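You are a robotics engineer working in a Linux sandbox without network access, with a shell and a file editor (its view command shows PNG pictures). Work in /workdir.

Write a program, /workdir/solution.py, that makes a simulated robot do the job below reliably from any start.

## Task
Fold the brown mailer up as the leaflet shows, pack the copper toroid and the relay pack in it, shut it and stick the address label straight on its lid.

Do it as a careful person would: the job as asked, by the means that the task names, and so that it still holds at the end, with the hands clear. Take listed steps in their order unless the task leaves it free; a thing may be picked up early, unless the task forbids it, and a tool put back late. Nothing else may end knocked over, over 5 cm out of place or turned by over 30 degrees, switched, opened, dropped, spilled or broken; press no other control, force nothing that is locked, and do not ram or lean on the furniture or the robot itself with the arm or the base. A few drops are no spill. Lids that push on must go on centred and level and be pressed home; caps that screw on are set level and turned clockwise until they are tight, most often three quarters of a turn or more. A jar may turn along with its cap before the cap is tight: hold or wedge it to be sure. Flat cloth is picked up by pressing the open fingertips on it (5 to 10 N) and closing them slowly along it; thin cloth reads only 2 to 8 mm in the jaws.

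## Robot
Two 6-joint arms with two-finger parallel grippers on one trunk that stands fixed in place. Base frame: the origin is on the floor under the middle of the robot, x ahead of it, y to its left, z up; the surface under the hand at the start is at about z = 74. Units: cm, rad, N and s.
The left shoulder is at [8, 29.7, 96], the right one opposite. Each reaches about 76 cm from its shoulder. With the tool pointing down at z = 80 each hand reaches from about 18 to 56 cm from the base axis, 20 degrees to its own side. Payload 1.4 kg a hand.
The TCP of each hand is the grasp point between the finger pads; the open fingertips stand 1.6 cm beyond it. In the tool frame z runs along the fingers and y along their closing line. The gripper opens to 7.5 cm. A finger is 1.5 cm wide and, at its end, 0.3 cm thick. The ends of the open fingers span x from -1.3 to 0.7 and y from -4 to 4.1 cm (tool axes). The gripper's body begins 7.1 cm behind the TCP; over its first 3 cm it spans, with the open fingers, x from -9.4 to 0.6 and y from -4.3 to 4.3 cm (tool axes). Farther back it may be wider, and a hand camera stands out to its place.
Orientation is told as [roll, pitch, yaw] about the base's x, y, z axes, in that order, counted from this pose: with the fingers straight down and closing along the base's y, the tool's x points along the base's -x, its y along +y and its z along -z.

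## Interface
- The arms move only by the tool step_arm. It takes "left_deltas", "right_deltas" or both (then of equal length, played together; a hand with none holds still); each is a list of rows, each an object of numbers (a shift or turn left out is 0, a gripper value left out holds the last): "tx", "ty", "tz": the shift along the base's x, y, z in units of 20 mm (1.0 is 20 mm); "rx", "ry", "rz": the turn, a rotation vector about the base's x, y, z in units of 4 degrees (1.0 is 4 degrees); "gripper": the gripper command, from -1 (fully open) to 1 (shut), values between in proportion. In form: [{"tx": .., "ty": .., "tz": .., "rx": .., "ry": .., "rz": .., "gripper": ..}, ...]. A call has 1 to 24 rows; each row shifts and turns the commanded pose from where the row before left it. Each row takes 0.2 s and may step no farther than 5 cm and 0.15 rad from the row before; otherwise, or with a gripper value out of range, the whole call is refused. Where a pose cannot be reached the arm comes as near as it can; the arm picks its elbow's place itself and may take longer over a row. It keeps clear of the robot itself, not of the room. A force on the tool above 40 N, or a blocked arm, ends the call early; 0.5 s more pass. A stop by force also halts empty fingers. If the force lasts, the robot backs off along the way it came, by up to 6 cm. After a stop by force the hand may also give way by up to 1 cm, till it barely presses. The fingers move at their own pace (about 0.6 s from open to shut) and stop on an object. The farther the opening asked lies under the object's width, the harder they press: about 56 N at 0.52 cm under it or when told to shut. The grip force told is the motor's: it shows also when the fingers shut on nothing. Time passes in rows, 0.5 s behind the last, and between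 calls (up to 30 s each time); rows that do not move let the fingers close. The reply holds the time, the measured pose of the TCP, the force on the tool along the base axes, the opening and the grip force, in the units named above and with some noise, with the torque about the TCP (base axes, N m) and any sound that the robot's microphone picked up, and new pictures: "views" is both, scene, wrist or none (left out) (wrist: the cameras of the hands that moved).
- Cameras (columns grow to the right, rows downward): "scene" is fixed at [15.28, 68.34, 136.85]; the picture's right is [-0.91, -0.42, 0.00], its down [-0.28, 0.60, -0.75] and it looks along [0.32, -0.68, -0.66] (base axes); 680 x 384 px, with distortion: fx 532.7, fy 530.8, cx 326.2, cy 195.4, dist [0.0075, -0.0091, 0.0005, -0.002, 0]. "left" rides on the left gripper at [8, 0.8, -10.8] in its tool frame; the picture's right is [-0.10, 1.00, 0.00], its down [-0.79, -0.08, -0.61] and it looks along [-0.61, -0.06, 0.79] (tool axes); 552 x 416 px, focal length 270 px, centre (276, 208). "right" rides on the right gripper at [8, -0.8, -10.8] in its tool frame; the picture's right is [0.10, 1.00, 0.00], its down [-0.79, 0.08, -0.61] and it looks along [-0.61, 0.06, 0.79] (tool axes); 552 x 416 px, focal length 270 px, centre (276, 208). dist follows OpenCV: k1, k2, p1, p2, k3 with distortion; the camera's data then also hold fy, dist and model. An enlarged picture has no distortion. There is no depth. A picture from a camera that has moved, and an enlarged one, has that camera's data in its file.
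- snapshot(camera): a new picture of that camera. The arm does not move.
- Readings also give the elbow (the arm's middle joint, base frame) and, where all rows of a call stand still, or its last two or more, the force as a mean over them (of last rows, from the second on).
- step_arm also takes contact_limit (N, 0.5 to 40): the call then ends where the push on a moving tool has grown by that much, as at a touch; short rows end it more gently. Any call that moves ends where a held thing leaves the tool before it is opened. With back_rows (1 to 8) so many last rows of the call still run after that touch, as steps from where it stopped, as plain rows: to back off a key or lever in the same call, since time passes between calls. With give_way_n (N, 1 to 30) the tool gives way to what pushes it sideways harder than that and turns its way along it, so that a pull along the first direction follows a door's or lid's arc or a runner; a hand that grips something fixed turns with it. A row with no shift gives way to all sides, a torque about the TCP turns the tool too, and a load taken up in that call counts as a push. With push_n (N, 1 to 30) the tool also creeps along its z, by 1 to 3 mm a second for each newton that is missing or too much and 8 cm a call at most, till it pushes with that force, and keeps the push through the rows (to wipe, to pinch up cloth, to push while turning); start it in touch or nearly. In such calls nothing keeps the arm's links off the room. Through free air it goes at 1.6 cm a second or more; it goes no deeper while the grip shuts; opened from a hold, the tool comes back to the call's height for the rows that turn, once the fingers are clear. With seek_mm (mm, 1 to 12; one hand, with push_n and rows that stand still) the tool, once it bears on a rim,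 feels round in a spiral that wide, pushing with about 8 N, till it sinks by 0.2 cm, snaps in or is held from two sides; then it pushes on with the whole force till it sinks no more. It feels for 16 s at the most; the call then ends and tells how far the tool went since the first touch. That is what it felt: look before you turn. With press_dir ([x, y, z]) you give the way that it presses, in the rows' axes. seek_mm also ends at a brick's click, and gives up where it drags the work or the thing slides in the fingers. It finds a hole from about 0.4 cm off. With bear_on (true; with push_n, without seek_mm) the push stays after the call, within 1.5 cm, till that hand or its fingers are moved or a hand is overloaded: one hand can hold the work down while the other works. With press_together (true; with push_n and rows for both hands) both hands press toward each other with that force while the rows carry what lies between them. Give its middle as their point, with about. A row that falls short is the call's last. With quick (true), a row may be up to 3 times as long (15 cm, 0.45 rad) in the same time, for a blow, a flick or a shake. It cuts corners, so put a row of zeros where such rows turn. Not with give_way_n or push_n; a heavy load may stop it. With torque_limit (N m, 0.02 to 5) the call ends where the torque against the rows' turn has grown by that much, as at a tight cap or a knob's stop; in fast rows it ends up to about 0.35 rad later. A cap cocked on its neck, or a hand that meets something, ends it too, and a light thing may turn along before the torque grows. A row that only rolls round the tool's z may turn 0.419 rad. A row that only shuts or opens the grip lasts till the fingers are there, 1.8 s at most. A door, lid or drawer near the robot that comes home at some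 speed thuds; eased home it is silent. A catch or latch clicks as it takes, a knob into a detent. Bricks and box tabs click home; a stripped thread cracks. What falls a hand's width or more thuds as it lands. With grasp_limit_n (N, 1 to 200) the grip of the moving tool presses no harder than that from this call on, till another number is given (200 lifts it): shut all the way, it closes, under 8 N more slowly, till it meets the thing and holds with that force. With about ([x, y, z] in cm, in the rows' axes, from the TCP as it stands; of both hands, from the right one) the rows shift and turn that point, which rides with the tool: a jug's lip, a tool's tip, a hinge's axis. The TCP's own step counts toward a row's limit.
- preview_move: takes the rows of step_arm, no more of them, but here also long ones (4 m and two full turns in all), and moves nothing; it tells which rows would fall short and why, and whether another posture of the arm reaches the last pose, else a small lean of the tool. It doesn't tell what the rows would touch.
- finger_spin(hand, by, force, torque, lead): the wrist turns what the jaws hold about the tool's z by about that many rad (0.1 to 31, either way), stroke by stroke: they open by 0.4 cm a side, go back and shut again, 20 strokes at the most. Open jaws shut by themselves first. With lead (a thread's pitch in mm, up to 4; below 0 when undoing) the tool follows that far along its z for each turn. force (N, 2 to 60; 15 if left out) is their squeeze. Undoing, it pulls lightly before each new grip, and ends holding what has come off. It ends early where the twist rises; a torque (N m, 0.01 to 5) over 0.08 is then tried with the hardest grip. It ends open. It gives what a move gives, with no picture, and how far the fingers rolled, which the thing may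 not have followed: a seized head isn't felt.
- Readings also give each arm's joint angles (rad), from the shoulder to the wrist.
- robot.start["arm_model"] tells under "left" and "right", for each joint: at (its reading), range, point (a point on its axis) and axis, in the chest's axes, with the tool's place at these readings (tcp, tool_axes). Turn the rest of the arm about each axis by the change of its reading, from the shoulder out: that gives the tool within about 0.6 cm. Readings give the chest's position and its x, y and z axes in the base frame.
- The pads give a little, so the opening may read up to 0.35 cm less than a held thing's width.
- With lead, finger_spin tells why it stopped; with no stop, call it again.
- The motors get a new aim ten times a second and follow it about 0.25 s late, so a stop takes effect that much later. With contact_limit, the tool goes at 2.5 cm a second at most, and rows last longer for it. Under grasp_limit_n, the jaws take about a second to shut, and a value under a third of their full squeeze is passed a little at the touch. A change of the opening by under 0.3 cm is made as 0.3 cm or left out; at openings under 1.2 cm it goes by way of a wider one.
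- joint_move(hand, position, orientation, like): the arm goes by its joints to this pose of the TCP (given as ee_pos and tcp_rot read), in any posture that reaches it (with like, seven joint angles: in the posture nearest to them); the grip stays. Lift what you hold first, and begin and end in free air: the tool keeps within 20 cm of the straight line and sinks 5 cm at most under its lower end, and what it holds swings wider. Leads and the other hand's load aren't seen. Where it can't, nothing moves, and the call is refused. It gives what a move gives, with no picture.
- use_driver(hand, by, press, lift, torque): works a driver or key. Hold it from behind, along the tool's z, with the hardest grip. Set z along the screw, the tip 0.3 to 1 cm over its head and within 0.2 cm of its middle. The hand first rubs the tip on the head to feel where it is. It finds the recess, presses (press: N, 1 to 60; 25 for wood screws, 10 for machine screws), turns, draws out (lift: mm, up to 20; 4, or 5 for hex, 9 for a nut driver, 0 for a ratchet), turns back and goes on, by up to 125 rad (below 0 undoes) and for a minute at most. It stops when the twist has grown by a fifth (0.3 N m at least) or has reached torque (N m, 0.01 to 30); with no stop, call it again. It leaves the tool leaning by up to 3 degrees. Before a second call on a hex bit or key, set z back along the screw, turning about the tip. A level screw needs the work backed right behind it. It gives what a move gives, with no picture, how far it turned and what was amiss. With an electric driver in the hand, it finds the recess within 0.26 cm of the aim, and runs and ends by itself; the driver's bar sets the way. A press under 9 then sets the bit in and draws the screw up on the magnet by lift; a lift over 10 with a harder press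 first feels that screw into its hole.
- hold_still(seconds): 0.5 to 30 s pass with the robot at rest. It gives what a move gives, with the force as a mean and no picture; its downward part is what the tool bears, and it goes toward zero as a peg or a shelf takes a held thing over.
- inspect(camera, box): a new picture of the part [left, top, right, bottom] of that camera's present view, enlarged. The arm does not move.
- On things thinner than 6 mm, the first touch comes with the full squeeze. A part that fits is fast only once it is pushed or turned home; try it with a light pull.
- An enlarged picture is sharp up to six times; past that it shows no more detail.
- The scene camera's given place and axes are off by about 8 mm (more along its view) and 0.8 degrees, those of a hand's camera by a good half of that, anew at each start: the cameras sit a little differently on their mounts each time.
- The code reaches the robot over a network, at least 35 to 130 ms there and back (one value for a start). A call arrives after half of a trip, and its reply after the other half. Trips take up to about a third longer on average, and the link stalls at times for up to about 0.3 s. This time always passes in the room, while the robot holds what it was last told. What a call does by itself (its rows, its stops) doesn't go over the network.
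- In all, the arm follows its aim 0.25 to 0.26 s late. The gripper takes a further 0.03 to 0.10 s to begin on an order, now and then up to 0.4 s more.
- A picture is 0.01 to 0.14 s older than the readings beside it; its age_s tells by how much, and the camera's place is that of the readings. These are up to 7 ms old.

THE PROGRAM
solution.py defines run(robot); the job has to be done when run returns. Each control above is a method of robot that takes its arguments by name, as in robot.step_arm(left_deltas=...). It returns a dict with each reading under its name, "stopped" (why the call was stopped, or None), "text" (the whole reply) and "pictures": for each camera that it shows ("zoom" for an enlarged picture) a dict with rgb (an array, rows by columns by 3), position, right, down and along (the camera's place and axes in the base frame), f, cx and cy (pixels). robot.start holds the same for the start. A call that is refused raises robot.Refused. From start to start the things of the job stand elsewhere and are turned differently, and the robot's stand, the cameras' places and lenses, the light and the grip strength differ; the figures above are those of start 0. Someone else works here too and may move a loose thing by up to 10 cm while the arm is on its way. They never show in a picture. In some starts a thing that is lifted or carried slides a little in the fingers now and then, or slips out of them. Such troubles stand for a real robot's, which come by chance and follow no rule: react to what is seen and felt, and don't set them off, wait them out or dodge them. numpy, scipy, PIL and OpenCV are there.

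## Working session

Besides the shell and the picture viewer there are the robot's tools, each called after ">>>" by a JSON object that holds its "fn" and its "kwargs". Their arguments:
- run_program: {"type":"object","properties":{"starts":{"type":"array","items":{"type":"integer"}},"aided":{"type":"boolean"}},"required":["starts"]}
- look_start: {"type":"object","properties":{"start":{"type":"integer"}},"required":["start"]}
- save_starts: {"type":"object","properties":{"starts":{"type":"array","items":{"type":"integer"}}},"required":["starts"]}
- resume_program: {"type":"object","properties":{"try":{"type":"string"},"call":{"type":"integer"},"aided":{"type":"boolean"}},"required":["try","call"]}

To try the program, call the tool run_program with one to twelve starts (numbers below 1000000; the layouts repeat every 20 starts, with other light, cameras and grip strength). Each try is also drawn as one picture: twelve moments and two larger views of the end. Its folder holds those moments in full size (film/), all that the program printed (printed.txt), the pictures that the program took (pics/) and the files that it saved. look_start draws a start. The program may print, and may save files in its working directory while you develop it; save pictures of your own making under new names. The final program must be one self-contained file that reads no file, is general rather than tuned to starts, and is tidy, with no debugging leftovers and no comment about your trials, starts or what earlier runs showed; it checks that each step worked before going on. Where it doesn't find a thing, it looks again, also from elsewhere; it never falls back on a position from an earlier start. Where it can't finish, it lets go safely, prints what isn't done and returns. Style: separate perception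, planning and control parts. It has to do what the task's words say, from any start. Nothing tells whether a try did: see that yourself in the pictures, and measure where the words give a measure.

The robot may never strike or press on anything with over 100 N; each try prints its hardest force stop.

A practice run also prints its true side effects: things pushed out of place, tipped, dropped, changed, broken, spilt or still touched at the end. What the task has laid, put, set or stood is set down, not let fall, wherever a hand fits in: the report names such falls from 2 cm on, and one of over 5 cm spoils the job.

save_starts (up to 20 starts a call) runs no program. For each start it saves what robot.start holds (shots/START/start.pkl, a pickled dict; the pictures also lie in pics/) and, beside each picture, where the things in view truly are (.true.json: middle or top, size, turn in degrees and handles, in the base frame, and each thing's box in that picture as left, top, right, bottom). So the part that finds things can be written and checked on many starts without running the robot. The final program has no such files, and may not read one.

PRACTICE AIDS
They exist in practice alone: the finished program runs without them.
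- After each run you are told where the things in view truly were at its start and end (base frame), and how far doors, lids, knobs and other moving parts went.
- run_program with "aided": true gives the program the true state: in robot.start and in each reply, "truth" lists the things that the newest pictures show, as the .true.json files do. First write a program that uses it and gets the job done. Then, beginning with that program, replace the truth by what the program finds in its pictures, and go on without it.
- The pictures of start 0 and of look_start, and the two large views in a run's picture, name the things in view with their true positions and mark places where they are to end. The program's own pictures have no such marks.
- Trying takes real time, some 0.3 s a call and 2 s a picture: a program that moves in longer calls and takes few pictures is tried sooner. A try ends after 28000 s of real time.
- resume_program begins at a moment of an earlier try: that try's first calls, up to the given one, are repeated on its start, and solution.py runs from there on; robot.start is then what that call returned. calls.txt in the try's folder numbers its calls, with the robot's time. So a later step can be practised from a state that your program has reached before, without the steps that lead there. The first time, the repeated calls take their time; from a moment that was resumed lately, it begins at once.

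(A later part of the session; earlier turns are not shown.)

```bash
cd /workdir && cat src/32_routes.py src/35_strokes.py src/40_control.py
```

```text
def rest_pose(hand, height=94.0):
    """A place for a hand that has nothing to do."""
    side = -SIDES[hand]
    return pose((36, 30 * side, height), aimed(Z - 0.2 * X, -X + 0.3 * side * Y))


def sweep(room, start, end, stride, turn):
    """Tool poses of both hands on the way between two sets of joint angles, in steps of a given size."""
    poses = lambda share: {hand: room.kinematics[hand].chain(start[hand] + share * (end[hand] - start[hand]))[0]
                           for hand in HANDS}
    coarse = [poses(share) for share in np.linspace(0, 1, 5)]
    steps = np.array([gap(a[hand], b[hand]) for a, b in zip(coarse, coarse[1:]) for hand in HANDS]) / [stride, turn]
    count = max(1, math.ceil(4 * steps.max()))
    return [poses((i + 1) / count) for i in range(count)]


def lifted(room, hand, tool, height):
    """Joint angles with the fingertips at least so high, as nearly over the given pose as the arm can."""
    rise = max(0.0, height - apply(tool, [0, 0, TIP])[2])
    inward = unit((room.kinematics[hand].points[0] - tool[:3, 3]) * [1, 1, 0])
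    tilts = [turn_about(tool[:3, 3], np.cross(Z, inward) * rad(tilt)) @ tool for tilt in (0, 10, 20, 30, 40)]
    postures = room.postures(hand, [raised(option, rise) for option in tilts])
    return postures.q[np.argmax(postures.margin > rad(4))]


def plan_route(room, now, targets, card):
    """Joint angles for both hands from their present poses to the targets, clear of everything."""
    goals = {**now, **targets}
    start, end = ({hand: room.postures(hand, tools[hand]).q for hand in HANDS} for tools in (now, goals))
    rests = {hand: room.postures(hand, rest_pose(hand)).q for hand in HANDS}
    top = max([card[:, 2].max()] + [TABLE_Z + 2]) + 2.5

    def candidates():
        yield [start, end]
        for height in (top, top + 4, top + 9):
            up, over = ({hand: lifted(room, hand, tools[hand], height) if hand in targets else start[hand]
                         for hand in HANDS} for tools in (now, goals))
            yield [start, up, end]
            yield [start, over, end]
            yield [start, up, over, end]
            for hand in targets if len(targets) == 2 else ():
                yield [start, up, {**up, hand: over[hand]}, over, end]
            yield [start, up, {**up, **{hand: rests[hand] for hand in targets}}, over, end]

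    def leeways(tools):
        postures = {hand: room.postures(hand, [stage[hand] for stage in tools]) for hand in HANDS}
        apart = clearance(postures["left"].centres, postures["right"].centres, postures["left"].radii)
        return np.array([room.leeway(hand, postures[hand], card) for hand in targets] + [apart - 0.5])

    needed = np.minimum(leeways([now, goals]).min(1) - 0.15, 1.5)
    best = (-np.inf, None)
    for route in candidates():
        tools = [stage for a, b in zip(route, route[1:]) for stage in sweep(room, a, b, 2.0, 0.15)]
        spare = (leeways(tools).min(1) - needed).min()
        if spare >= 0:
            return route
        best = max(best, (spare, route), key=lambda pair: pair[0])
    if best[0] < -1.0:
        raise Trouble("no clear way for the hands")
    return best[1]


def choose_hold(room, hand, frame, holds, force, stroke, card):
    """The first of these pressing poses that leaves room for the other hand's stroke, or None."""
    tools = frame @ holds
    postures = room.postures(hand, np.stack([tools, raised(tools, 2)], 1))
    fit = room.leeway(hand, postures, card).min(1) > 0.8
    worker = room.commanded(OTHER[hand], [step.within(frame) for step in stroke])
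    for index in np.flatnonzero(fit):
        if clearance(postures.centres[index, :, None], worker.centres, worker.radii).min() > ARM_GAP:
            pushing = room.commanded(hand, [Step(holds[index], force=f).within(frame) for f in (force, force * Z)])
            if (room.body_leeway(hand, pushing).min() > 0.4
                    and clearance(pushing.centres[:, None], worker.centres, worker.radii).min() > ARM_GAP):
                return holds[index]
    return None
# ---------------------------------------------------------------- planning: strokes, in the mailer's frame

PRESS, PUSH = 22.0, 9.0  # N: the holding hand's press, and the push on an edge that makes it stick to a finger
FACE_SLOPE = rad(8)  # of the fingers' outer faces


class Step:
    """One row's aim for one hand: the tool's pose, the opening, and a force to push with at a point of the tool."""

    def __init__(self, target, width=None, force=None, at=(0, 0, TIP)):
        self.target, self.width, self.force, self.at = target, width, force, at

    def within(self, frame):
        return Step(frame @ self.target, self.width, None if self.force is None else frame[:3, :3] @ self.force, self.at)


def raised(tool, height):
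    return pose(height * Z) @ tool


class Flap:
    """A panel with the flat face of the shut fingers at a spot of its outer edge."""

    def __init__(self, name, spot, side, slant, leans):
        """The finger slants to one side by some degrees; leans gives its outward lean for some panel angles."""
        _, point, axis, _ = PANELS[name]
        self.out, self.edge = np.cross(Z, axis), vec(*spot, 0)
        self.length = (self.edge - point) @ self.out
        self.hinge = vec(*spot, CARD / 2) - self.length * self.out
        self.side, self.slant, self.leans = side, rad(slant), rad(list(leans.items())).T
        self.corner = tip_corner(self.axes(0), -self.out - Z)

    def axes(self, angle):
        return aimed(Z + self.out * math.tan(np.interp(angle, *self.leans)) + self.side * math.tan(self.slant), self.side)

    def direction(self, angle):
        return self.out * math.cos(angle) + Z * math.sin(angle)

    def tool(self, angle, depth=0.0, beyond=0.0):
        """The tool's pose with the panel's edge lying on the finger, `depth` above its tip."""
        face = math.pi / 2 - np.interp(angle, *self.leans) + FACE_SLOPE
        tip = (self.hinge + self.length * self.direction(angle) - depth * self.direction(max(angle, face))
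               - CARD / 2 * self.direction(angle + math.pi / 2))
        return placed(self.axes(angle), tip + beyond * self.out, self.corner)

    def thrust(self, line, angle):
        """A push along a line in the flat panel, swung up with it."""
        across = line @ self.out
        return -PUSH * (line + across * (self.out * (math.cos(angle) - 1) + 0.7 * Z * math.sin(angle)))


def press_poses(hand, points, frame):
    """Ways for one hand's shut fingertips to stand on one of these points, the more upright ones first."""
    side = frame[:3, :3].T @ Y * -SIDES[hand]
    near = frame[:3, :3].T @ -X
    leans = [(15, 15), (25, 0), (25, 25), (5, 30), (25, -15), (38, 0), (35, 25), (15, 40), (38, -20), (48, 0)]
    axes = [aimed(Z + side * math.tan(rad(out)) + near * math.tan(rad(back)),
                  near * math.cos(rad(turn)) + side * math.sin(rad(turn))) for out, back in leans for turn in (45, 0, 90)]
    return np.array([placed(a, vec(*point, CARD), tip_corner(a, -Z)) for point in points for a in axes])


class Crease:
    """One way to fold a flat panel: a hand lifts its edge and folds it over while the other holds the blank."""

    DEPTH = 1.4
    OFF_LINE = 4.0  # the push may miss the holding finger by this much before the blank spins

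    def __init__(self, name, hand, spot, side, slant, anchor, leans=(-5, -22, 5)):
        self.name, self.hand, self.anchor, self.hold = name, hand, anchor, None
        self.lifter = Flap(name, spot, side, slant, {0: leans[0], 25: leans[1]})
        self.folder = Flap(name, spot, side, slant, {0: leans[2]})
        way = self.lifter.edge - vec(*anchor, 0)
        self.line = unit(way - side * np.clip(way @ side, -self.OFF_LINE, self.OFF_LINE))
        self.stroke = [Step(self.lifter.tool(a), force=self.lifter.thrust(self.line, a)) for a in rad([0, 25, 55])]
        self.stroke += [Step(self.folder.tool(a, self.DEPTH)) for a in rad([30, 110, 178])]

    def fits(self, room, frame, card):
        """Whether both hands have room with the mailer in this frame; chooses the holding hand's pose."""
        stroke, holder = [step.within(frame) for step in self.stroke], OTHER[self.hand]
        if (room.leeway(self.hand, room.postures(self.hand, [step.target for step in stroke]), card).min() < 0.5
                or room.body_leeway(self.hand, room.commanded(self.hand, stroke)).min() < 0.4):
            return False
        self.hold = choose_hold(room, holder, frame, press_poses(holder, [self.anchor], frame),
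                                self.line * PUSH - Z * PRESS, self.stroke, card)
        return self.hold is not None


def creases(name):
    """The ways to fold a panel, the preferred ones first."""
    if name == "tuck":
        return [Crease(name, hand, (4.2 * s, 24.02), s * X, slant, (u * s, 12), leans)
                for leans in ((-8, -22, -8), (-16, -24, -18)) for slant in (12, 22, 30) for u in (-3, -5)
                for hand, s in SIDES.items()]
    if name == "front":
        return [Crease(name, hand, (5.5 * s, -10.2), s * X, slant, (u * s, 2.6), (-5, -22, -10))
                for slant in (12, 22, 30) for u in (-2, -4) for hand, s in SIDES.items()]
    hand = name.split()[0]
    s = SIDES[hand]
    if name.endswith("wing"):
        return [Crease(name, hand, (12.44 * s, 15.2), -Y, slant, (u * s, v))
                for u, v in ((-10.5, 14), (-5, 11.5), (-10.5, 8)) for slant in (12, 22, 32)]
    return [Crease(name, hand, (20.58 * s, -2.4), -Y, slant, (u * s, -1.5)) for u in (-5, -7) for slant in (12, 22, 0)]


def touch_down(tool, press):
    """Steps that bring the fingertips down on a spot and press."""
    return [Step(raised(tool, z)) for z in (0.6, 0.2)] + [Step(tool, force=-Z * press * k / 3) for k in (1, 2, 3)]
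# ---------------------------------------------------------------- control

OPEN = 7.5
JOINT_SLACK = rad([0.06, 0.07, 0.08, 0.15, 0.15, 0.4])
JOINT_FRICTION = rad([0.4, 1.2, 1.0, 0.75, 0.8, 0.8])  # how far each joint trails its command


class Arm:
    """One arm: turns true tool poses into commands, with its errors and friction allowed for."""

    def __init__(self, start, hand, belief):
        self.hand, self.belief = hand, belief
        self.kinematics = Kinematics(start, hand)
        self.drive, self.trim, self.lead, self.q = np.zeros(6), np.zeros(6), np.zeros(6), None
        self.friction = np.array([JOINT_FRICTION, JOINT_FRICTION])
        self.width = OPEN
        self.read(start)
        self.command = self.reading
        self.aim = self.sent = self.q
        self.nominal_mount = self.mount = inv(self.reading) @ Picture(start["pictures"][hand], hand).read

    def read(self, reply):
        self.reading, self.q_before = read_pose(reply, self.hand), self.q
        self.q = self.kinematics.solve(self.reading, self.kinematics.angles(reply))[0]
        self.opening = reply[self.hand + "_grip_width"]

    def basis(self, q):
        return error_basis(self.kinematics, q, self.drive)

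    def true_pose(self, q):
        return twisted(self.kinematics.chain(q)[0], self.belief.arm_error(self.hand, self.basis(q)))

    @property
    def tool(self):
        return self.true_pose(self.q)

    @property
    def goal(self):
        return self.true_pose(self.aim)

    @property
    def miss(self):
        """How far the fingertips are from their aim."""
        tips = [[0, s * self.width / 2, TIP] for s in (-1, 1)]
        read, aimed = (apply(self.kinematics.chain(q)[0], tips) for q in (self.q, self.aim))
        return np.linalg.norm(read - aimed, axis=1).max()

    def joints_for(self, target, seed):
        """Joint readings at which the tool is truly at the target, and the miss in cm."""
        q = seed
        for _ in range(2):
            error = self.belief.arm_error(self.hand, self.basis(q))
            q, miss = self.kinematics.solve(twisted(target, -error), q)
        return q, miss

    def learn_friction(self):
        """After a move in free air: takes each joint's lag as its friction in that direction."""
        lag = (self.sent - self.q) * np.sign(self.drive)
        moved = (np.abs(self.drive) > 0.99) & (np.abs(self.q - self.q_before) > rad(0.15))
        side, joint = (self.drive > 0).astype(int)[moved], np.flatnonzero(moved)
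        self.friction[side, joint] = np.clip(lag[moved], 0.2 * JOINT_FRICTION[moved], 2 * JOINT_FRICTION[moved])

    def correct(self):
        """Sets the leads so that the next row takes out what is left of the last move's error."""
        error = self.aim - self.q
        off = np.abs(error) > JOINT_SLACK
        onward = off & (error * self.drive > 0)
        self.trim = np.where(onward, np.clip(self.trim + 0.9 * error, -JOINT_FRICTION * 1.5, JOINT_FRICTION * 1.5),
                             np.where(off, 0, self.trim))
        self.drive = np.where(off, np.sign(error), self.drive)

    def row(self, q, force=None, at=None):
        """The next command on the way to these joint angles, while pushing with a force."""
        lead = np.zeros(6) if force is None else self.kinematics.lead(q, force, at)
        drive = np.clip(self.drive + (q - self.aim + 0.2 * (lead - self.lead)) / rad(0.05), -1, 1)
        self.trim = np.where(drive * self.drive > 0, self.trim, 0) * np.exp(-np.abs(q - self.aim) / rad(15))
        self.drive, self.aim, self.lead = drive, q, lead
        q = q + 0.8 * drive * np.where(drive > 0, self.friction[1], self.friction[0]) + self.trim + lead
        self.sent = q
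        target = self.kinematics.chain(np.clip(q, *(self.kinematics.limits + [0.004, -0.004]).T))[0]
        distance, angle = gap(self.command, target)
        target = blend(self.command, target, min(1.0, 4.9 / max(distance, 1e-9), 0.148 / max(angle, 1e-9)))
        shift = (target[:3, 3] - self.command[:3, 3]) / 2
        turn = deg(rotvec(target[:3, :3] @ self.command[:3, :3].T)) / 4
        self.command = target
        row = dict(zip(("tx", "ty", "tz", "rx", "ry", "rz"), map(float, np.r_[shift, turn])))
        row["gripper"] = float(np.clip(1 - 2 * self.width / OPEN, -1, 1))
        return row


class Rig:
    """The robot: both arms and the cameras."""

    def __init__(self, robot):
        self.robot, self.belief = robot, Belief()
        self.arms = {hand: Arm(robot.start, hand, self.belief) for hand in HANDS}
        self.room = Room({hand: arm.kinematics for hand, arm in self.arms.items()})
        self.reply = robot.start

    def send(self, rows, **options):
        self.reply = self.robot.step_arm(**{hand + "_deltas": r for hand, r in rows.items()}, **options)
        for arm in self.arms.values():
            arm.read(self.reply)
        if "out of reach" in self.reply["text"]:
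            raise Trouble("a move fell short")
        if self.reply["stopped"]:
            print("stopped:", self.reply["stopped"])
            for hand in rows:
                self.arms[hand].command, self.arms[hand].aim = self.arms[hand].reading, self.arms[hand].q
        return not self.reply["stopped"]

    def play(self, paths, **options):
        """Plays lists of steps, one for each hand, together."""
        count = max(map(len, paths.values()))
        for first in range(0, count, 24):
            rows = {hand: [] for hand in paths}
            for i in range(first, min(first + 24, count)):
                for hand, path in paths.items():
                    arm, step = self.arms[hand], path[min(i, len(path) - 1)]
                    q, miss = arm.joints_for(step.target, arm.aim)
                    if miss > 0.3:
                        raise Trouble(f"out of the {hand} arm's reach")
                    arm.width = arm.width if step.width is None else step.width
                    rows[hand].append(arm.row(q, step.force, step.at))
            if not self.send(rows, **options):
                return False
        return True

    def line(self, start, end, speed=2.5, **step):
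        distance, angle = gap(start, end)
        count = max(1, math.ceil(max(distance / speed, angle / min(0.1, speed * 0.06))))
        return [Step(blend(start, end, (i + 1) / count), **step) for i in range(count)]

    def go(self, speed=2.5, width=None, force=None, rest=0, **targets):
        """Straight moves of one or both hands."""
        return self.play({hand: self.line(self.arms[hand].goal, target, speed, width=width, force=force)
                          + [Step(target, width, force)] * rest for hand, target in targets.items()})

    def follow(self, route, widths):
        """Moves through a list of joint angles for each hand, at the greatest allowed pace."""
        paths = {hand: [] for hand in HANDS}
        for start, end in zip(route, route[1:]):
            for stage in sweep(self.room, start, end, 3.8, 0.12):
                for hand in HANDS:
                    paths[hand].append(Step(stage[hand], widths.get(hand)))
        moved = [hand for hand in HANDS if hand in widths or any(np.any(way[hand] != route[0][hand]) for way in route)]
        return self.play({hand: paths[hand] for hand in moved})

    def travel(self, widths=None, **targets):
        """Takes one or both hands through free air to these poses."""
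        card = apply(self.belief.box, mailer_points(self.belief.angles))
        route = plan_route(self.room, {hand: arm.goal for hand, arm in self.arms.items()}, targets, card)
        if not self.follow(route, widths or {}):
            raise Trouble("a hand met something on its way")

    def settle(self, *hands, within=0.08, tries=4):
        """In free air: corrects the hands until their fingertips are where they were sent."""
        for attempt in range(tries):
            arms = [self.arms[hand] for hand in hands if self.arms[hand].miss > within]
            if not arms:
                break
            for arm in arms:
                if attempt:
                    arm.correct()
                else:
                    arm.learn_friction()
                    arm.trim = np.zeros(6)
            self.send({arm.hand: [arm.row(arm.aim) for _ in range(2)] for arm in arms})

    def wrap_picture(self, data, source):
        picture = Picture(data, source)
        if source != "scene":
            arm = self.arms[source]
            picture.tool, picture.basis, picture.mount = arm.reading, arm.basis(arm.q), arm.mount
        self.belief.place_camera(picture)
        return picture

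    def picture(self, source, box=None):
        if box is None:
            return self.wrap_picture(self.robot.snapshot(camera=source)["pictures"][source], source)
        reply = self.robot.inspect(camera=source, box=[int(v) for v in box])
        return self.wrap_picture(reply["pictures"]["zoom"], source)
```

```bash
cd /workdir && cat src/50_folding.py exp/dev.py exp/skills.py exp/e27.py exp/e24.py build.py last.sh
```

```text
# ---------------------------------------------------------------- control: working on the card


class Bench:
    """Both hands at work on the mailer."""

    def __init__(self, rig):
        self.rig, self.belief, self.room, self.arms = rig, rig.belief, rig.room, rig.arms

    def play(self, frame, **paths):
        if not self.rig.play({hand: [step.within(frame) for step in path] for hand, path in paths.items()}):
            raise Trouble("a hand was stopped")

    def standing_card(self, frame, without=None):
        """Points of the panels that stand clear of the table."""
        points = mailer_points(self.belief.angles, [name for name in PANEL_NAMES if name != without])
        return apply(frame, points[points[:, 2] > 0.6])

    def nudged(self, shift, turn):
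        """Notes that the mailer may have slid by so many cm and degrees."""
        self.belief.loosen("box", [shift, shift, 0, 0, 0, rad(turn)])

    def look(self, *hands):
        for hand in hands:
            self.belief.hand_moved(hand)
        return fit_mailer(self.belief, [self.rig.picture(hand) for hand in hands], (20, 12, 8, 5, 3, 3))

    def lift_edge(self, plan):
        """Wedges a flat panel's edge against a fingertip and swings it up; the other hand stays pressed."""
        hand, holder, flap, line, hold = plan.hand, OTHER[plan.hand], plan.lifter, plan.line, plan.hold
        frame = self.belief.box
        self.rig.travel(dict.fromkeys(HANDS, 0), **{hand: frame @ raised(flap.tool(0, beyond=0.8), 2.5),
                                                    holder: frame @ raised(hold, 2.5)})
        self.look(*HANDS)
        frame, start = self.belief.box, max(self.belief.angles[plan.name], 0)
        depth = flap.length * math.sin(start)
        plant = flap.tool(start, depth, 0.25)
        self.rig.go(speed=1, **{hand: frame @ raised(plant, 1), holder: frame @ raised(hold, 1)})
        self.rig.settle(hand)
        slid = lambda share: pose(line * 0.4 * share) @ hold
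        ramp = (0.25, 0.5, 0.75, 1, 1)
        self.play(frame, **{hand: touch_down(plant, PUSH), holder: touch_down(hold, PRESS)})
        self.play(frame, **{holder: [Step(slid(s), force=line * PUSH * s - Z * PRESS) for s in ramp]})
        self.play(frame, **{hand: [Step(plant, force=-line * PUSH * s - Z * PUSH * (1 - 0.4 * s)) for s in ramp]})
        self.play(frame, **{hand: [Step(plant, force=-line * PUSH - Z * press) for press in (4, 2.5, 1, 0)],
                            holder: [Step(slid(0.75), force=line * 7 - Z * PRESS)]})
        angles = np.arange(start + rad(2), rad(56), rad(2.5))
        swing = [Step(raised(flap.tool(a, depth, 0.15), min(1.1, 7 * (a - start))), force=flap.thrust(line, a))
                 for a in angles]
        self.play(frame, **{hand: swing})
        self.note("swung", plan, frame)
        top = swing[-1].target
        self.play(frame, **{hand: [Step(top, force=swing[-1].force * s) for s in (0.5, 0)]
                            + [Step(pose(flap.out * far) @ top) for far in (0.8, 1.8, 2.8)],
                            holder: [Step(slid(0.6), force=-Z * PRESS)]})
        self.belief.mean[self.belief.part["box"][:2]] += 0.2 * (frame[:3, :3] @ line)[:2]
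        self.nudged(0.25, 1)
        self.belief.expect(plan.name, 30, 10)

    def fold_over(self, plan, end, dwell=0):
        """Pushes a raised panel over to an angle, so that its crease takes a set."""
        hand, flap, frame = plan.hand, plan.folder, self.belief.box
        start = self.belief.angles[plan.name]
        depth = min(plan.DEPTH, flap.length * math.sin(start) - 0.4)
        path = self.rig.line(inv(frame) @ self.arms[hand].goal, flap.tool(start, beyond=0.9), 1.2)
        path += [Step(flap.tool(start, depth, beyond)) for beyond in (0.9, 0.7, 0.4, 0.1)]
        path += [Step(flap.tool(start, depth), force=-flap.out * push) for push in (1.5, 3)]
        self.play(frame, **{hand: path})
        angles = np.r_[np.arange(deg(start) + 5, 55, 5), np.arange(max(60, deg(start) + 5), end, 9), end]
        path = [Step(flap.tool(rad(a), depth), force=-flap.out * np.interp(a, [30, 80, 140], [3, 1, 0])
                     - Z * np.interp(a, [140, 175], [0, 6])) for a in angles]
        self.play(frame, **{hand: path + path[-1:]})
        if dwell:
            self.rig.robot.hold_still(seconds=dwell)
        self.note("folded", plan, frame)
        path = [Step(flap.tool(rad(a), depth)) for a in np.arange(end - 14, 75, -14)]
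        self.play(frame, **{hand: path + [Step(pose(flap.out * 0.5 * k + Z * 0.9 * k) @ path[-1].target) for k in (1, 2, 3)]})
        self.nudged(0.2, 1)
        self.belief.expect(plan.name, 0.56 * end, 7)

    def let_go(self, hand, height=3):
        goal = self.arms[hand].goal
        self.rig.play({hand: [Step(goal, force=-Z * press) for press in (7, 0)]
                       + [Step(raised(goal, z)) for z in (0.5, 1.5, height)]})

    def crease(self, name, end, dwell=0):
        frame = self.belief.box
        card, angles = self.standing_card(frame, name), self.belief.angles
        plan = next((way for way in creases(name) if lies_flat(way.anchor, angles) and way.fits(self.room, frame, card)), None)
        if plan is None:
            raise Trouble(f"no room to fold the {name}")
        for attempt in range(5):
            self.lift_edge(plan)
            self.look(plan.hand)
            if self.belief.angles[name] > rad(14):
                break
            self.let_go(OTHER[plan.hand])
        else:
            raise Trouble(f"the {name} did not come up")
        self.fold_over(plan, end, dwell)
        self.let_go(OTHER[plan.hand])
        self.look(*HANDS)

    def note(self, *_):
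        pass
import pickle,time,os
np.set_printoptions(precision=2,suppress=True,linewidth=200)
def down(p,yaw=0,pitch=0,roll=0):
    return pose(p,rot(Z*rad(yaw))@rot(Y*rad(pitch))@rot(X*rad(roll))@TOOL_DOWN)
class Spy:
    """counts calls, keeps the newest truth"""
    def __init__(s,robot,n=0): s.r=robot; s.n=n; s.start=robot.start; s.Refused=robot.Refused; s.truth={}; s.eat(robot.start)
    def eat(s,r):
        s.fresh={t['name'].replace('brown mailer ',''):t for t in (r.get('truth') or [])}; s.truth.update(s.fresh)
    def __getattr__(s,name):
        def f(**k):
            s.n+=1; r=getattr(s.r,name)(**k); s.eat(r)
            for l in r['text'].split('\n'):
                if name not in('inspect','snapshot') and l.strip() and not l.startswith(('time','left_','right_','chest','truth','picture','stops so far','left joints','right joints')): print('   [%d] %s'%(s.n,l[:260]))
            return r
        return f
def state_of(rig):
    return dict(n=rig.robot.n,mean=rig.belief.mean,cov=rig.belief.cov,start=rig.first,arms={h:{k:v for k,v in a.__dict__.items() if k not in('belief','kinematics')} for h,a in rig.arms.items()},extra=getattr(rig,'extra',{}))
def checkpoint(rig,name):
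    pickle.dump(state_of(rig),open(name+'.pkl','wb')); print('CHECKPOINT',name,'call',rig.robot.n)
def make_rig(robot,path=None):
    if path is None:
        rig=Rig(Spy(robot)); rig.first={k:v for k,v in robot.start.items()}; return rig
    st=pickle.load(open('/workdir/runs/'+path+'.pkl','rb')); spy=Spy(robot,st['n']); spy.start=st['start']
    rig=Rig(spy); rig.first=st['start']; rig.belief.mean=st['mean']; rig.belief.cov=st['cov']; rig.extra=st['extra']
    for h,a in rig.arms.items(): a.__dict__.update(st['arms'][h])
    return rig
def overlay(rig,p,name):
    im=cv2.cvtColor(p.rgb,cv2.COLOR_RGB2BGR).copy(); poses=OUTLINE.placed(rig.belief)[0]
    for t,(_,_,_,c) in zip(poses,PANELS.values()):
        cv2.polylines(im,[(p.project(apply(t,c))*16).astype('i4')],True,(0,255,0),1,cv2.LINE_AA,4)
    cv2.imwrite(name+'.png',im)
def true_box(rig):
    m=rig.robot.truth['brown mailer']; return pose(m['centre'][:2]+[74],rot(Z*rad(m['yaw'])))
SHOT=[0]
def shot(rig,tag='',at=(0,3,3),r=17,hands=()):
    if 'sc' not in rig.__dict__: rig.sc=rig.wrap_picture(rig.first['pictures']['scene'],'scene')
    c=apply(rig.belief.box,at); u=rig.sc.project(c); w=r*rig.sc.f/np.linalg.norm(c-rig.sc.pose[:3,3]); S=rig.sc.size
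    p=rig.picture('scene',[max(0,u[0]-w*1.4),max(0,u[1]-w*.8),min(S[0],u[0]+w*1.4),min(S[1],u[1]+w*.8)])
    SHOT[0]+=1; cv2.imwrite('s%02d_%s.png'%(SHOT[0],tag),p.rgb[...,::-1]); fr=dict(rig.robot.fresh)
    for h in hands:
        q=rig.picture(h); cv2.imwrite('s%02d_%s_%s.png'%(SHOT[0],tag,h),q.rgb[...,::-1]); fr.update(rig.robot.fresh)
    m=fr.get('brown mailer',{}); ab=lambda n:''.join(w[0] for w in n.split()) if n not in('lid',) else n
    print(SHOT[0],tag,m.get('centre'),m.get('yaw'),m.get('tilt'),' '.join('%s=%d'%(ab(n),t['now']) for n,t in sorted(fr.items()) if 'now' in t and abs(t['now'])>.6))
    return p
def terr(rig,h):
    a=rig.arms[h]; return np.r_[a.tool[:3,3]-a.goal[:3,3],deg(rotvec(a.tool[:3,:3]@a.goal[:3,:3].T))]
def calibrate_dev(rig):
    m=rig.robot.truth['brown mailer']; c=np.array(m['centre']); rig.belief.set_flat(c,rad(m['yaw']),.1)
    rig.go(left=down([32,40,96]),right=down([32,-40,96]))
    for h,s in SIDES.items():
        arm=rig.arms[h]; rig.go(**{h:down([36,-s*30,92])})
        p=rig.picture(h,[166,135,386,235]); mt=find_fingertips(p,arm.nominal_mount); print(h,'mount shift',(mt@inv(arm.nominal_mount))[:3,3]); arm.mount=mt
        for d,yaw,pitch,roll in [([5,-10,14],0,0,0),([3,-4,10],50,-25,0),([0,0,10],-20,-25,20),([0,-4,9],30,0,-25),([3,-9,8],80,-10,0),([3,0,8],0,-20,0)]:
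            rig.go(**{h:down(c+[d[0],s*d[1],d[2]],s*yaw,pitch,s*roll)},rest=2); rig.belief.hand_moved(h)
            e=terr(rig,h); p=rig.picture(h); t0=arm.tool; n=fit_mailer(rig.belief,[p]); print(h,n,'track',e,'innov',arm.tool[:3,3]-t0[:3,3],deg(gap(arm.tool,t0)[1]).round(2))
        overlay(rig,p,'cal_'+h); rig.go(**{h:down([32,-s*35,94])})
    p=rig.picture('scene'); print('scene',fit_mailer(rig.belief,[p],(10,6,4,3,3))); overlay(rig,p,'cal_scene'); print(rig.belief.mean[rig.belief.part['box']])

def tp(rig,p,yaw=0,pitch=0,roll=0,at=(0,0,TIP),M=None):
    """tool pose with its point `at` on box-frame point p; yaw 0 = camera toward the front wall; pitch<0: points toward -x_tool side; """
    M=rig.belief.box if M is None else M
    R=M[:3,:3]@rot(Z*rad(90))@down(0,yaw,pitch,roll)[:3,:3]
    return pose(apply(M,p)-R@np.array(at,float),R)
def tipin(rig,h,at=(0,0,TIP),M=None):
    return apply(inv(rig.belief.box if M is None else M)@rig.arms[h].tool,at)

def peek(rig,at=(0,0,2),r=12):
    """true angles only"""
    if 'sc' not in rig.__dict__: rig.sc=rig.wrap_picture(rig.first['pictures']['scene'],'scene')
    c=apply(rig.belief.box,at); u=rig.sc.project(c); w=r*rig.sc.f/np.linalg.norm(c-rig.sc.pose[:3,3]); S=rig.sc.size
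    rig.robot.inspect(camera='scene',box=[int(v) for v in (max(0,u[0]-w*1.4),max(0,u[1]-w*.8),min(S[0],u[0]+w*1.4),min(S[1],u[1]+w*.8))])
    return {n:t['now'] for n,t in rig.robot.fresh.items() if 'now' in t}
AL=lambda n:n.replace(' wall top',' top').replace(' lid wing',' wing').replace(' wall','').replace(' flap','')
AB=lambda n:''.join(w[0] for w in n.replace('wing','g').split()) if ' ' in n else n
class Dev(Bench):
    cheat=True
    def look(s,*hands,tag='look'):
        rig=s.rig; pics=[]; fr={}
        for h in hands:
            rig.belief.hand_moved(h); pics.append(rig.picture(h)); fr.update(rig.robot.fresh)
        SHOT[0]+=1
        pickle.dump(dict(pics=[{k:v for k,v in p.__dict__.items() if k not in('smooth','warmth')} for p in pics],mean=rig.belief.mean,cov=rig.belief.cov,truth=fr),open('k%02d_%s.pkl'%(SHOT[0],tag),'wb'))
        T={AL(n):t['now'] for n,t in fr.items() if 'now' in t}
        if s.cheat:
            for n,v in T.items():
                if n in HINGES and abs(v-deg(rig.belief.angles[n]))>1: rig.belief.expect(n,v,1)
        n=fit_mailer(rig.belief,pics,(20,12,8,5,3,3))
        for p in pics: overlay(rig,p,'s%02d_%s_%s'%(SHOT[0],tag,p.source))
        m=fr.get('brown mailer',{}); b=rig.belief.mean[rig.belief.part['box']]; A=rig.belief.angles
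        print(SHOT[0],tag,'n',n,'box %.2f %.2f %.1f'%(b[0],b[1],deg(b[5])),'true',m.get('centre'),m.get('yaw'),m.get('tilt'),' '.join('%s=%d/%d'%(AB(n),v,deg(A.get(n,9))) for n,v in sorted(T.items()) if abs(v)>.6 or abs(A.get(n,9))>.02),'t',rig.reply['time'])
        return n
    def truth(s,tag='',at=(0,3,3),r=17,hands=()):
        rig=s.rig; shot(rig,tag,at,r,hands); T={AL(n):t['now'] for n,t in rig.robot.fresh.items() if 'now' in t}
        for n,v in T.items():
            if n in HINGES and abs(v-deg(rig.belief.angles[n]))>1: rig.belief.expect(n,v,1)
        return T
    def note(s,tag,plan,frame):
        tip=tipin(s.rig,plan.hand,plan.lifter.corner,frame); d=tip-plan.lifter.hinge
        T={AL(n):v for n,v in peek(s.rig,tip,6).items()}
        print('  ',tag,plan.name,plan.hand,'tip r %.2f/%.2f angle %.0f'%(np.hypot(d[2],d@plan.lifter.out),plan.lifter.length,deg(math.atan2(d[2],d@plan.lifter.out))),'true',T.get(plan.name),'hold',apply(plan.hold,[0,0,TIP]))
def drag(rig,goal,spots):
    B=rig.belief.box; holds={h:B@press_poses(h,[spots[h]],B)[3] for h in HANDS}
    rig.travel(widths={h:0 for h in HANDS},**{h:raised(holds[h],1.5) for h in HANDS})
    paths={}
    for h in HANDS:
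        p=vec(*spots[h],CARD); at=lambda s:pose(apply(blend(B,goal,s),p)-apply(B,p))@holds[h]
        d=gap(at(0),at(1))[0]; n=max(3,int(max(gap(B,goal)[0]+10*gap(B,goal)[1],1)/.8)); way=unit(at(1)[:3,3]-at(0)[:3,3])
        paths[h]=[Step(raised(holds[h],z)) for z in(.8,.3)]+[Step(holds[h],force=-Z*f) for f in(2,5,8)]+[Step(at((i+1)/n),force=-Z*8+way*2) for i in range(n)]+[Step(at(1),force=-Z*8+way*2)]*2+[Step(at(1),force=-Z*f) for f in(8,4,0)]+[Step(raised(at(1),z)) for z in(.5,1.5,3)]
    rig.play(paths)
    rig.belief.mean[rig.belief.part['box'][[0,1,5]]]=[goal[0,3],goal[1,3],math.atan2(goal[1,0],goal[0,0])]; rig.belief.loosen('box',[1,1,0,0,0,rad(4)])
def pinch(b,name,hand,spot,side,slant=0,grip=15,top=30,bias=.03,press=15,lean=0):
    rig=b.rig; arm=rig.arms[hand]; _,pt,ax,_=PANELS[name]; out=np.cross(Z,ax); edge=vec(*spot,0); L=(edge-pt)@out; H=edge-L*out
    R0=aimed(Z+side*math.tan(rad(slant)),side); sg=np.sign(R0[:,1]@out); cx=.45 if slant>0 else 0
    A=vec(cx,sg*3.73,TIP); Bp=vec(cx,-sg*3.8,TIP)
    R=rot(-ax*(CARD+bias)/7.5)@R0; T0=placed(R,edge+out*.3,A); F=rig.belief.box
    rig.travel({hand:7.5},**{hand:F@raised(T0,2.5)}); b.look(hand); F=rig.belief.box
    rig.go(speed=1,**{hand:F@raised(T0,.7)}); rig.settle(hand,within=.04,tries=6); print('settle',arm.miss)
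    def log(tag):
        T=peek(rig,H,10); w=arm.opening
        f=lambda p:'%.2f,%.2f'%((p-H)@out,p[2]); print('  ',tag,'A',f(tipin(rig,hand,(cx,sg*w/2,TIP),F)),'B',f(tipin(rig,hand,(cx,-sg*w/2,TIP),F)),'w',w,rig.reply[hand+'_finger_force'],rig.reply[hand+'_wrist_force'][2],{AB(AL(n)):v for n,v in T.items() if abs(v)>.7})
    b.play(F,**{hand:[Step(raised(T0,z)) for z in(.4,.1)]+[Step(T0,force=-Z*press*s,at=(cx,0,TIP)) for s in(.3,.6,1,1)]}); log('down')
    rig.play({hand:[Step(T0,0,-Z*press,(cx,0,TIP)).within(F)]*4},grasp_limit_n=grip); log('closed')
    pb=apply(T0,Bp)
    for t0 in range(0,top,6):
        b.play(F,**{hand:[Step(turn_about(pb,ax*rad(t0+2*k))@T0,0,-Z*press,Bp) for k in(1,2,3)]}); log('roll %d'%(t0+6))
        if arm.opening<3: break
    T=turn_about(pb,ax*rad(t0+6))@T0
    rig.play({hand:[Step(T,7.5,-Z*press*s,Bp).within(F) for s in(1,1,.5,0)]+[Step(raised(T,z),7.5).within(F) for z in(.5,1.5,3)]},grasp_limit_n=200); log('free')
    b.nudged(.5,2); b.look(hand)
def run(robot):
    rig=make_rig(robot,'030_start14/dragged'); b=Dev(rig)
    rig.travel(left=rest_pose('left'),right=rest_pose('right'))
    pinch(b,'front','right',(4,-10.2),X,0,top=24,press=26,grip=13)
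    pinch(b,'right wing','right',(12.44,15.3),-Y,15,press=26,grip=13)
    pinch(b,'right back ear','right',(12.66,6.9),-Y,0,press=26,grip=9)
def run(robot):
    rig=make_rig(robot,'030_start14/dragged'); b=Dev(rig)
    for name,end,dwell in (('tuck',178,10),('right wing',175,0),('left wing',175,0),('front',172,0)):
        b.crease(name,end,dwell); b.truth('done'); checkpoint(rig,name.replace(' ','_'))
import sys,glob
parts=[open(f).read() for f in sorted(glob.glob('src/*.py'))]
parts+=[open(f).read() for f in sys.argv[1:]]
open('solution.py','w').write('\n\n'.join(p.strip('\n')+'\n' for p in parts))
compile(open('solution.py').read(),'solution.py','exec')
d=$(ls -d runs/* | tail -1); echo $d; cut -c1-${1:-260} $d/printed.txt
```

View /workdir/start0/pics/000_scene.png

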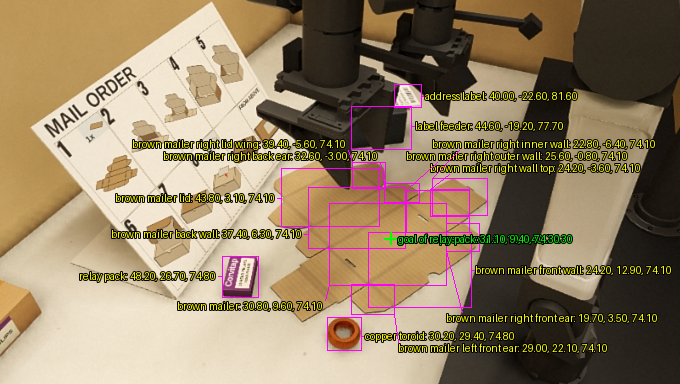

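```bash
cd /workdir && ls runs | tail -20 && ./last.sh && ls v | head -50; ls shots/14 shots/14/pics; cat shots/14/pics/*scene*.true.json | head -c 5000
```

```text
030_start14
031_start14
032_start14
033_start14
034_start14
035_start14
036_start14
037_start14
038_start14
039_start14
040_start14
041_start14
042_start14
043_start14
044_start14
045_start14
046_start14
047_start14
048_start14
049_start14
shots/14:
pics
start.pkl

shots/14/pics:
000_left.json
000_left.png
000_left.true.json
000_right.json
000_right.png
000_right.true.json
000_scene.json
000_scene.png
000_scene.true.json
{"time_s": 0.0, "things": [{"name": "brown mailer", "centre": [38.2, 2.4, 74.1], "size": [17.6, 9.1, 0.3], "yaw": -85.0, "tilt": 0, "foot_top_z": [74.0, 74.3], "box": [324, 226, 362, 262]}, {"name": "copper toroid", "centre": [48.5, 26.3, 74.8], "size": [4.6, 4.6, 1.7], "yaw": 20.0, "tilt": 0, "foot_top_z": [74.0, 75.7], "box": [279, 276, 295, 291]}, {"name": "brown mailer inside", "top": [38.6, 2.4, 74.3], "size": [13.2, 6.4], "yaw": -85.0}, {"name": "relay pack", "centre": [32.5, 27.2, 74.8], "size": [6.6, 4.2, 1.7], "yaw": -124.0, "tilt": 0, "foot_top_z": [74.0, 75.7], "box": [326, 285, 354, 308]}, {"name": "address label", "centre": [57.9, -29.0, 81.6], "size": [8.0, 5.2, 0.0], "yaw": -109.0, "tilt": 0, "foot_top_z": [81.5, 81.6], "box": [303, 165, 315, 174]}, {"name": "brown mailer left wall top", "centre": [36.9, 17.1, 74.1], "moves": "turns", "axis": [1.0, 0.09, 0.0], "pivot": [37.0, 16.8, 74.1], "now": -0.0, "shut_open": [90.0, 0.0], "box": [320, 269, 349, 275]}, {"name": "brown mailer left inner wall", "centre": [36.7, 20.1, 74.1], "handles": [[36.5, 22.1, 74.1]], "moves": "turns", "axis": [1.0, 0.09, 0.0], "pivot": [36.9, 17.4, 74.1], "now": -0.0, "shut_open": [90.0, 0.0], "box": [317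, 271, 349, 287]}, {"name": "brown mailer left outer wall", "centre": [37.2, 14.0, 74.1], "moves": "turns", "axis": [1.0, 0.09, 0.0], "pivot": [37.5, 11.2, 74.1], "now": -0.0, "shut_open": [90.0, 0.0], "box": [319, 258, 353, 274]}, {"name": "brown mailer right front ear", "centre": [32.0, -8.7, 74.1], "handles": [[32.5, -10.0, 74.1]], "moves": "turns", "axis": [-1.0, -0.09, 0.0], "pivot": [31.6, -6.7, 74.1], "now": -0.0, "shut_open": [90.0, 0.0], "box": [362, 222, 378, 232]}, {"name": "brown mailer left front ear", "centre": [30.2, 12.1, 74.1], "handles": [[30.4, 13.6, 74.1]], "moves": "turns", "axis": [1.0, 0.09, 0.0], "pivot": [30.1, 10.2, 74.1], "now": -0.0, "shut_open": [90.0, 0.0], "box": [352, 262, 371, 273]}, {"name": "brown mailer front wall", "centre": [31.0, 1.7, 74.1], "moves": "turns", "axis": [-0.09, 1.0, 0.0], "pivot": [33.7, 2.0, 74.1], "now": 0.0, "shut_open": [90.0, 0.0], "box": [353, 229, 379, 264]}, {"name": "brown mailer left back ear", "centre": [44.5, 13.4, 74.1], "handles": [[44.0, 14.8, 74.1]], "moves": "turns", "axis": [1.0, 0.09, 0.0], "pivot": [44.9, 11.5, 74.1], "now": 0.0, "shut_open": [90.0, 0.0], "box": [306, 255, 323, 266]}, {"name": "brown mailer right outer wall", "centre": [39.3, -9.2, 74.1], "moves": "turns", "axis": [-1.0, -0.09, 0.0], "pivot": [39.0, -6.4, 74.1], "now": -0.0, "shut_open": [90.0, 0.0], "box": [340, 216, 364, 228]}, {"name": "brown mailer right wall top", "centre": [39.5, -12.4, 74.1], "moves": "turns", "axis": [-1.0, -0.09, 0.0], "pivot": [39.5, -12.0, 74.1], "now": -0.0, "shut_open": [90.0, 0.0], "box": [340, 215, 363, 219]}, {"name": "brown mailer right inner wall", "centre": [39.8, -15.4, 74.1], "handles": [[40.0, -17.4, 74.1]], "moves": "turns", "axis": [-1.0, -0.09, 0.0], "pivot": [39.6, -12.7, 74.1], "now": -0.0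, "shut_open": [90.0, 0.0], "box": [340, 207, 365, 218]}, {"name": "brown mailer left lid wing", "centre": [51.8, 13.3, 74.1], "handles": [[52.5, 15.3, 74.1]], "moves": "turns", "axis": [1.0, 0.09, 0.0], "pivot": [51.9, 11.3, 74.1], "now": 0.0, "shut_open": [90.0, 0.0], "box": [281, 250, 306, 262]}]}bash: ./last.sh: Permission denied
```

```bash
cd /workdir && chmod +x last.sh && ./last.sh 200 | head -60; cat an7.py; cat mont.py; ls -la --time-style=full-iso runs/038_start14 | head -20; tail -3 runs/038_start14/calls.txt | cut -c1-200
```

```text
runs/049_start14
1 look n 42 box 34.19 -1.25 -96.1 true [34.3, -1.1, 74.2] -96.0 0  t 70.0
settle 0.040288343819571866
   down A 6.04,-0.25 B -1.43,0.04 w 7.48 0.0 28.7 {}
   closed A 5.78,-0.32 B -1.37,0.02 w 7.16 15.7 28.1 {}
   roll 6 A 5.85,0.45 B -1.27,0.02 w 7.13 13.7 26.7 {'front': 7.7}
   roll 12 A 5.64,1.15 B -1.35,0.03 w 7.08 11.0 26.6 {'front': 15.1}
   roll 18 A 5.30,1.92 B -1.41,0.06 w 6.96 14.1 26.2 {'front': 23.7}
   roll 24 A 4.93,2.50 B -1.49,0.05 w 6.87 8.7 26.5 {'front': 31.2}
   free A 5.47,5.64 B -1.42,2.81 w 7.45 0.0 -3.2 {'front': 9.2}
2 look n 41 box 33.98 -1.14 -96.1 true [34.3, -1.1, 74.2] -96.0 0 front=9/9 t 92.8
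3 look n 53 box 34.07 -1.19 -95.8 true [34.3, -1.1, 74.2] -96.0 0  t 96.7
settle 0.05942003817386161
   down A 5.33,-0.15 B -2.12,-0.05 w 7.45 0.1 20.5 {}
   closed A 4.82,-0.19 B -1.99,-0.04 w 6.81 11.6 20.9 {}
   roll 6 A 4.79,0.50 B -1.98,-0.01 w 6.79 9.7 17.1 {'rg': 8.6}
   roll 12 A 4.50,1.24 B -1.43,0.02 w 6.06 7.8 18.5 {'rg': 18.3}
   roll 18 A 4.18,1.63 B -0.54,0.02 w 4.99 6.4 20.5 {'rg': 24.9}
   roll 24 A 3.93,1.90 B 0.10,0.11 w 4.23 17.2 20.2 {'rg': 28.4}
   roll 30 A 3.56,2.26 B -0.07,0.10 w 4.23 16.6 20.8 {'rg': 34.4}
   free A 4.55,6.22 B -1.94,2.43 w 7.51 0.0 -3.0 {'rg': 9.0}
4 look n 32 box 33.84 -0.81 -93.5 true [34.0, -0.8, 74.2] -94.0 0 rg=9/8 t 121.6
5 look n 92 box 33.83 -0.91 -93.5 true [34.0, -0.8, 74.2] -94.0 0 front=9/9 rg=9/8 t 123.5
settle 0.07229758682679507
   down A 4.62,-0.28 B -2.86,-0.14 w 7.48 0.0 28.1 {'rg': 9.0, 'front': 9.2}
   closed A 4.30,-0.36 B -2.75,-0.19 w 7.05 10.4 27.7 {'rg': 9.0, 'front': 9.2}
   roll 6 A 4.18,0.41 B -2.83,-0.07 w 7.02 8.5 26.1 {'rbe': 10.0, 'rg': 9.0, 'front': 9.2}
   roll 12 A 3.90,1.11 B -2.67,-0.06 w 6.67 6.4 26.4 {'rbe': 20.4, 'rg': 9.1, 'front': 9.2}
   roll 18 A 3.48,1.72 B -2.59,-0.05 w 6.32 5.8 26.1 {'rbe': 30.4, 'rg': 9.1, 'front': 9.2}
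   roll 24 A 3.06,2.18 B -2.21,-0.04 w 5.71 7.7 25.7 {'rbe': 39.0, 'rg': 9.1, 'front': 9.2}
   roll 30 A 2.52,2.41 B -1.94,-0.07 w 5.1 5.9 25.6 {'rbe': 44.7, 'rg': 9.1, 'front': 9.2}
   free A 3.97,6.26 B -2.52,2.53 w 7.48 0.0 -4.1 {'rbe': 19.2, 'rg': 9.1, 'front': 9.2}
6 look n 114 box 33.77 -0.52 -93.4 true [34.0, -0.5, 74.2] -94.0 0 front=9/9 rbe=19/18 rg=9/8 t 149.2
import pickle,glob,time,sys
for f in sorted(glob.glob('src/*.py')): exec(open(f).read())
np.set_printoptions(precision=1,suppress=True,linewidth=200)
st=pickle.load(open('shots/14/start.pkl','rb')); room=Room({h:Kinematics(st,h) for h in HANDS})
def test(name,up,yaws=(-105,-90,-75)):
    print(name); opts=creases(name); pts=mailer_points({n:rad(90) for n in up}); pts=pts[pts[:,2]>.5]
    for x in range(29,42,3):
        row=''
        for yaw in yaws:
          for y in range(-12,13,3):
            F=pose((x,y,74),rot(Z*rad(yaw))); ch='.'
            for k,c in enumerate(opts):
                if lies_flat(c.anchor,{n:rad(90) for n in up}) and c.fits(room,F,apply(F,pts)): ch=str(k); break
            row+='%3s'%ch
          row+='  |'
        print(x,row)
test('tuck',[]); test('right wing',['tuck']); test('left wing',['tuck','right wing']); test('front',['tuck','right wing','left wing'])
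import sys,cv2,numpy as np
# usage: mont.py out ncols width files...
out,nc,w=sys.argv[1],int(sys.argv[2]),int(sys.argv[3])
ims=[]
for f in sys.argv[4:]:
    im=cv2.imread(f)
    if im is None: continue
    s=w/im.shape[1]; im=cv2.resize(im,None,fx=s,fy=s,interpolation=cv2.INTER_AREA if s<1 else cv2.INTER_CUBIC)
    cv2.putText(im,f.split('/')[-1][:-4],(4,14),0,0.45,(255,0,255),1); ims.append(im)
rows=[]
for i in range(0,len(ims),nc):
    r=ims[i:i+nc]; h=max(x.shape[0] for x in r)
    R=np.zeros((h,w*nc,3),np.uint8)
    for j,x in enumerate(r): R[:x.shape[0],j*w:j*w+x.shape[1]]=x[:,:w]
    rows.append(R)
cv2.imwrite(out,np.vstack(rows),[1,90])
total 24700
drwxr-xr-x  4 agent agent    4096 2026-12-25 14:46:50.945443164 +0000 .
drwxr-xr-x 50 agent agent    4096 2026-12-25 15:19:27.337355304 +0000 ..
-rw-r--r--  1 agent agent    2480 1970-01-01 00:00:00.000000000 +0000 calls.txt
drwxr-xr-x  2 agent agent    4096 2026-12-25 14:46:50.937443164 +0000 film
-rw-r--r--  1 agent agent 1214076 1970-01-01 00:00:00.000000000 +0000 film.png
-rw-r--r--  1 agent agent 1460401 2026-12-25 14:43:36.138606828 +0000 k01_look.pkl
-rw-r--r--  1 agent agent  769020 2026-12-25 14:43:57.734781591 +0000 k02_look.pkl
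-rw-r--r--  1 agent agent 1460168 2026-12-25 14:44:01.814772180 +0000 k03_look.pkl
-rw-r--r--  1 agent agent  769020 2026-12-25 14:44:26.384422804 +0000 k04_look.pkl
-rw-r--r--  1 agent agent 1460168 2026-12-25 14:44:45.856497199 +0000 k05_look.pkl
-rw-r--r--  1 agent agent 1460398 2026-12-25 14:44:51.779838182 +0000 k07_look.pkl
-rw-r--r--  1 agent agent  769097 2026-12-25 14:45:18.384783649 +0000 k08_look.pkl
-rw-r--r--  1 agent agent 1460232 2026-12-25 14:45:22.501664355 +0000 k09_look.pkl
-rw-r--r--  1 agent agent  769093 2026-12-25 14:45:47.727167456 +0000 k10_look.pkl
-rw-r--r--  1 agent agent 1460232 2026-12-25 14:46:05.679838033 +0000 k11_look.pkl
-rw-r--r--  1 agent agent 1460098 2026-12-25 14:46:10.218446806 +0000 k13_look.pkl
-rw-r--r--  1 agent agent 2246391 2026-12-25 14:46:06.868403460 +0000 left_wing.pkl
drwxr-xr-x  2 agent agent    4096 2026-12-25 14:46:10.203738674 +0000 pics
-rw-r--r--  1 agent agent    2825 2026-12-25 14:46:22.869444425 +0000 printed.txt
125 179.4 s step_arm
126 181.0 s step_arm
127 183.1 s step_arm
```

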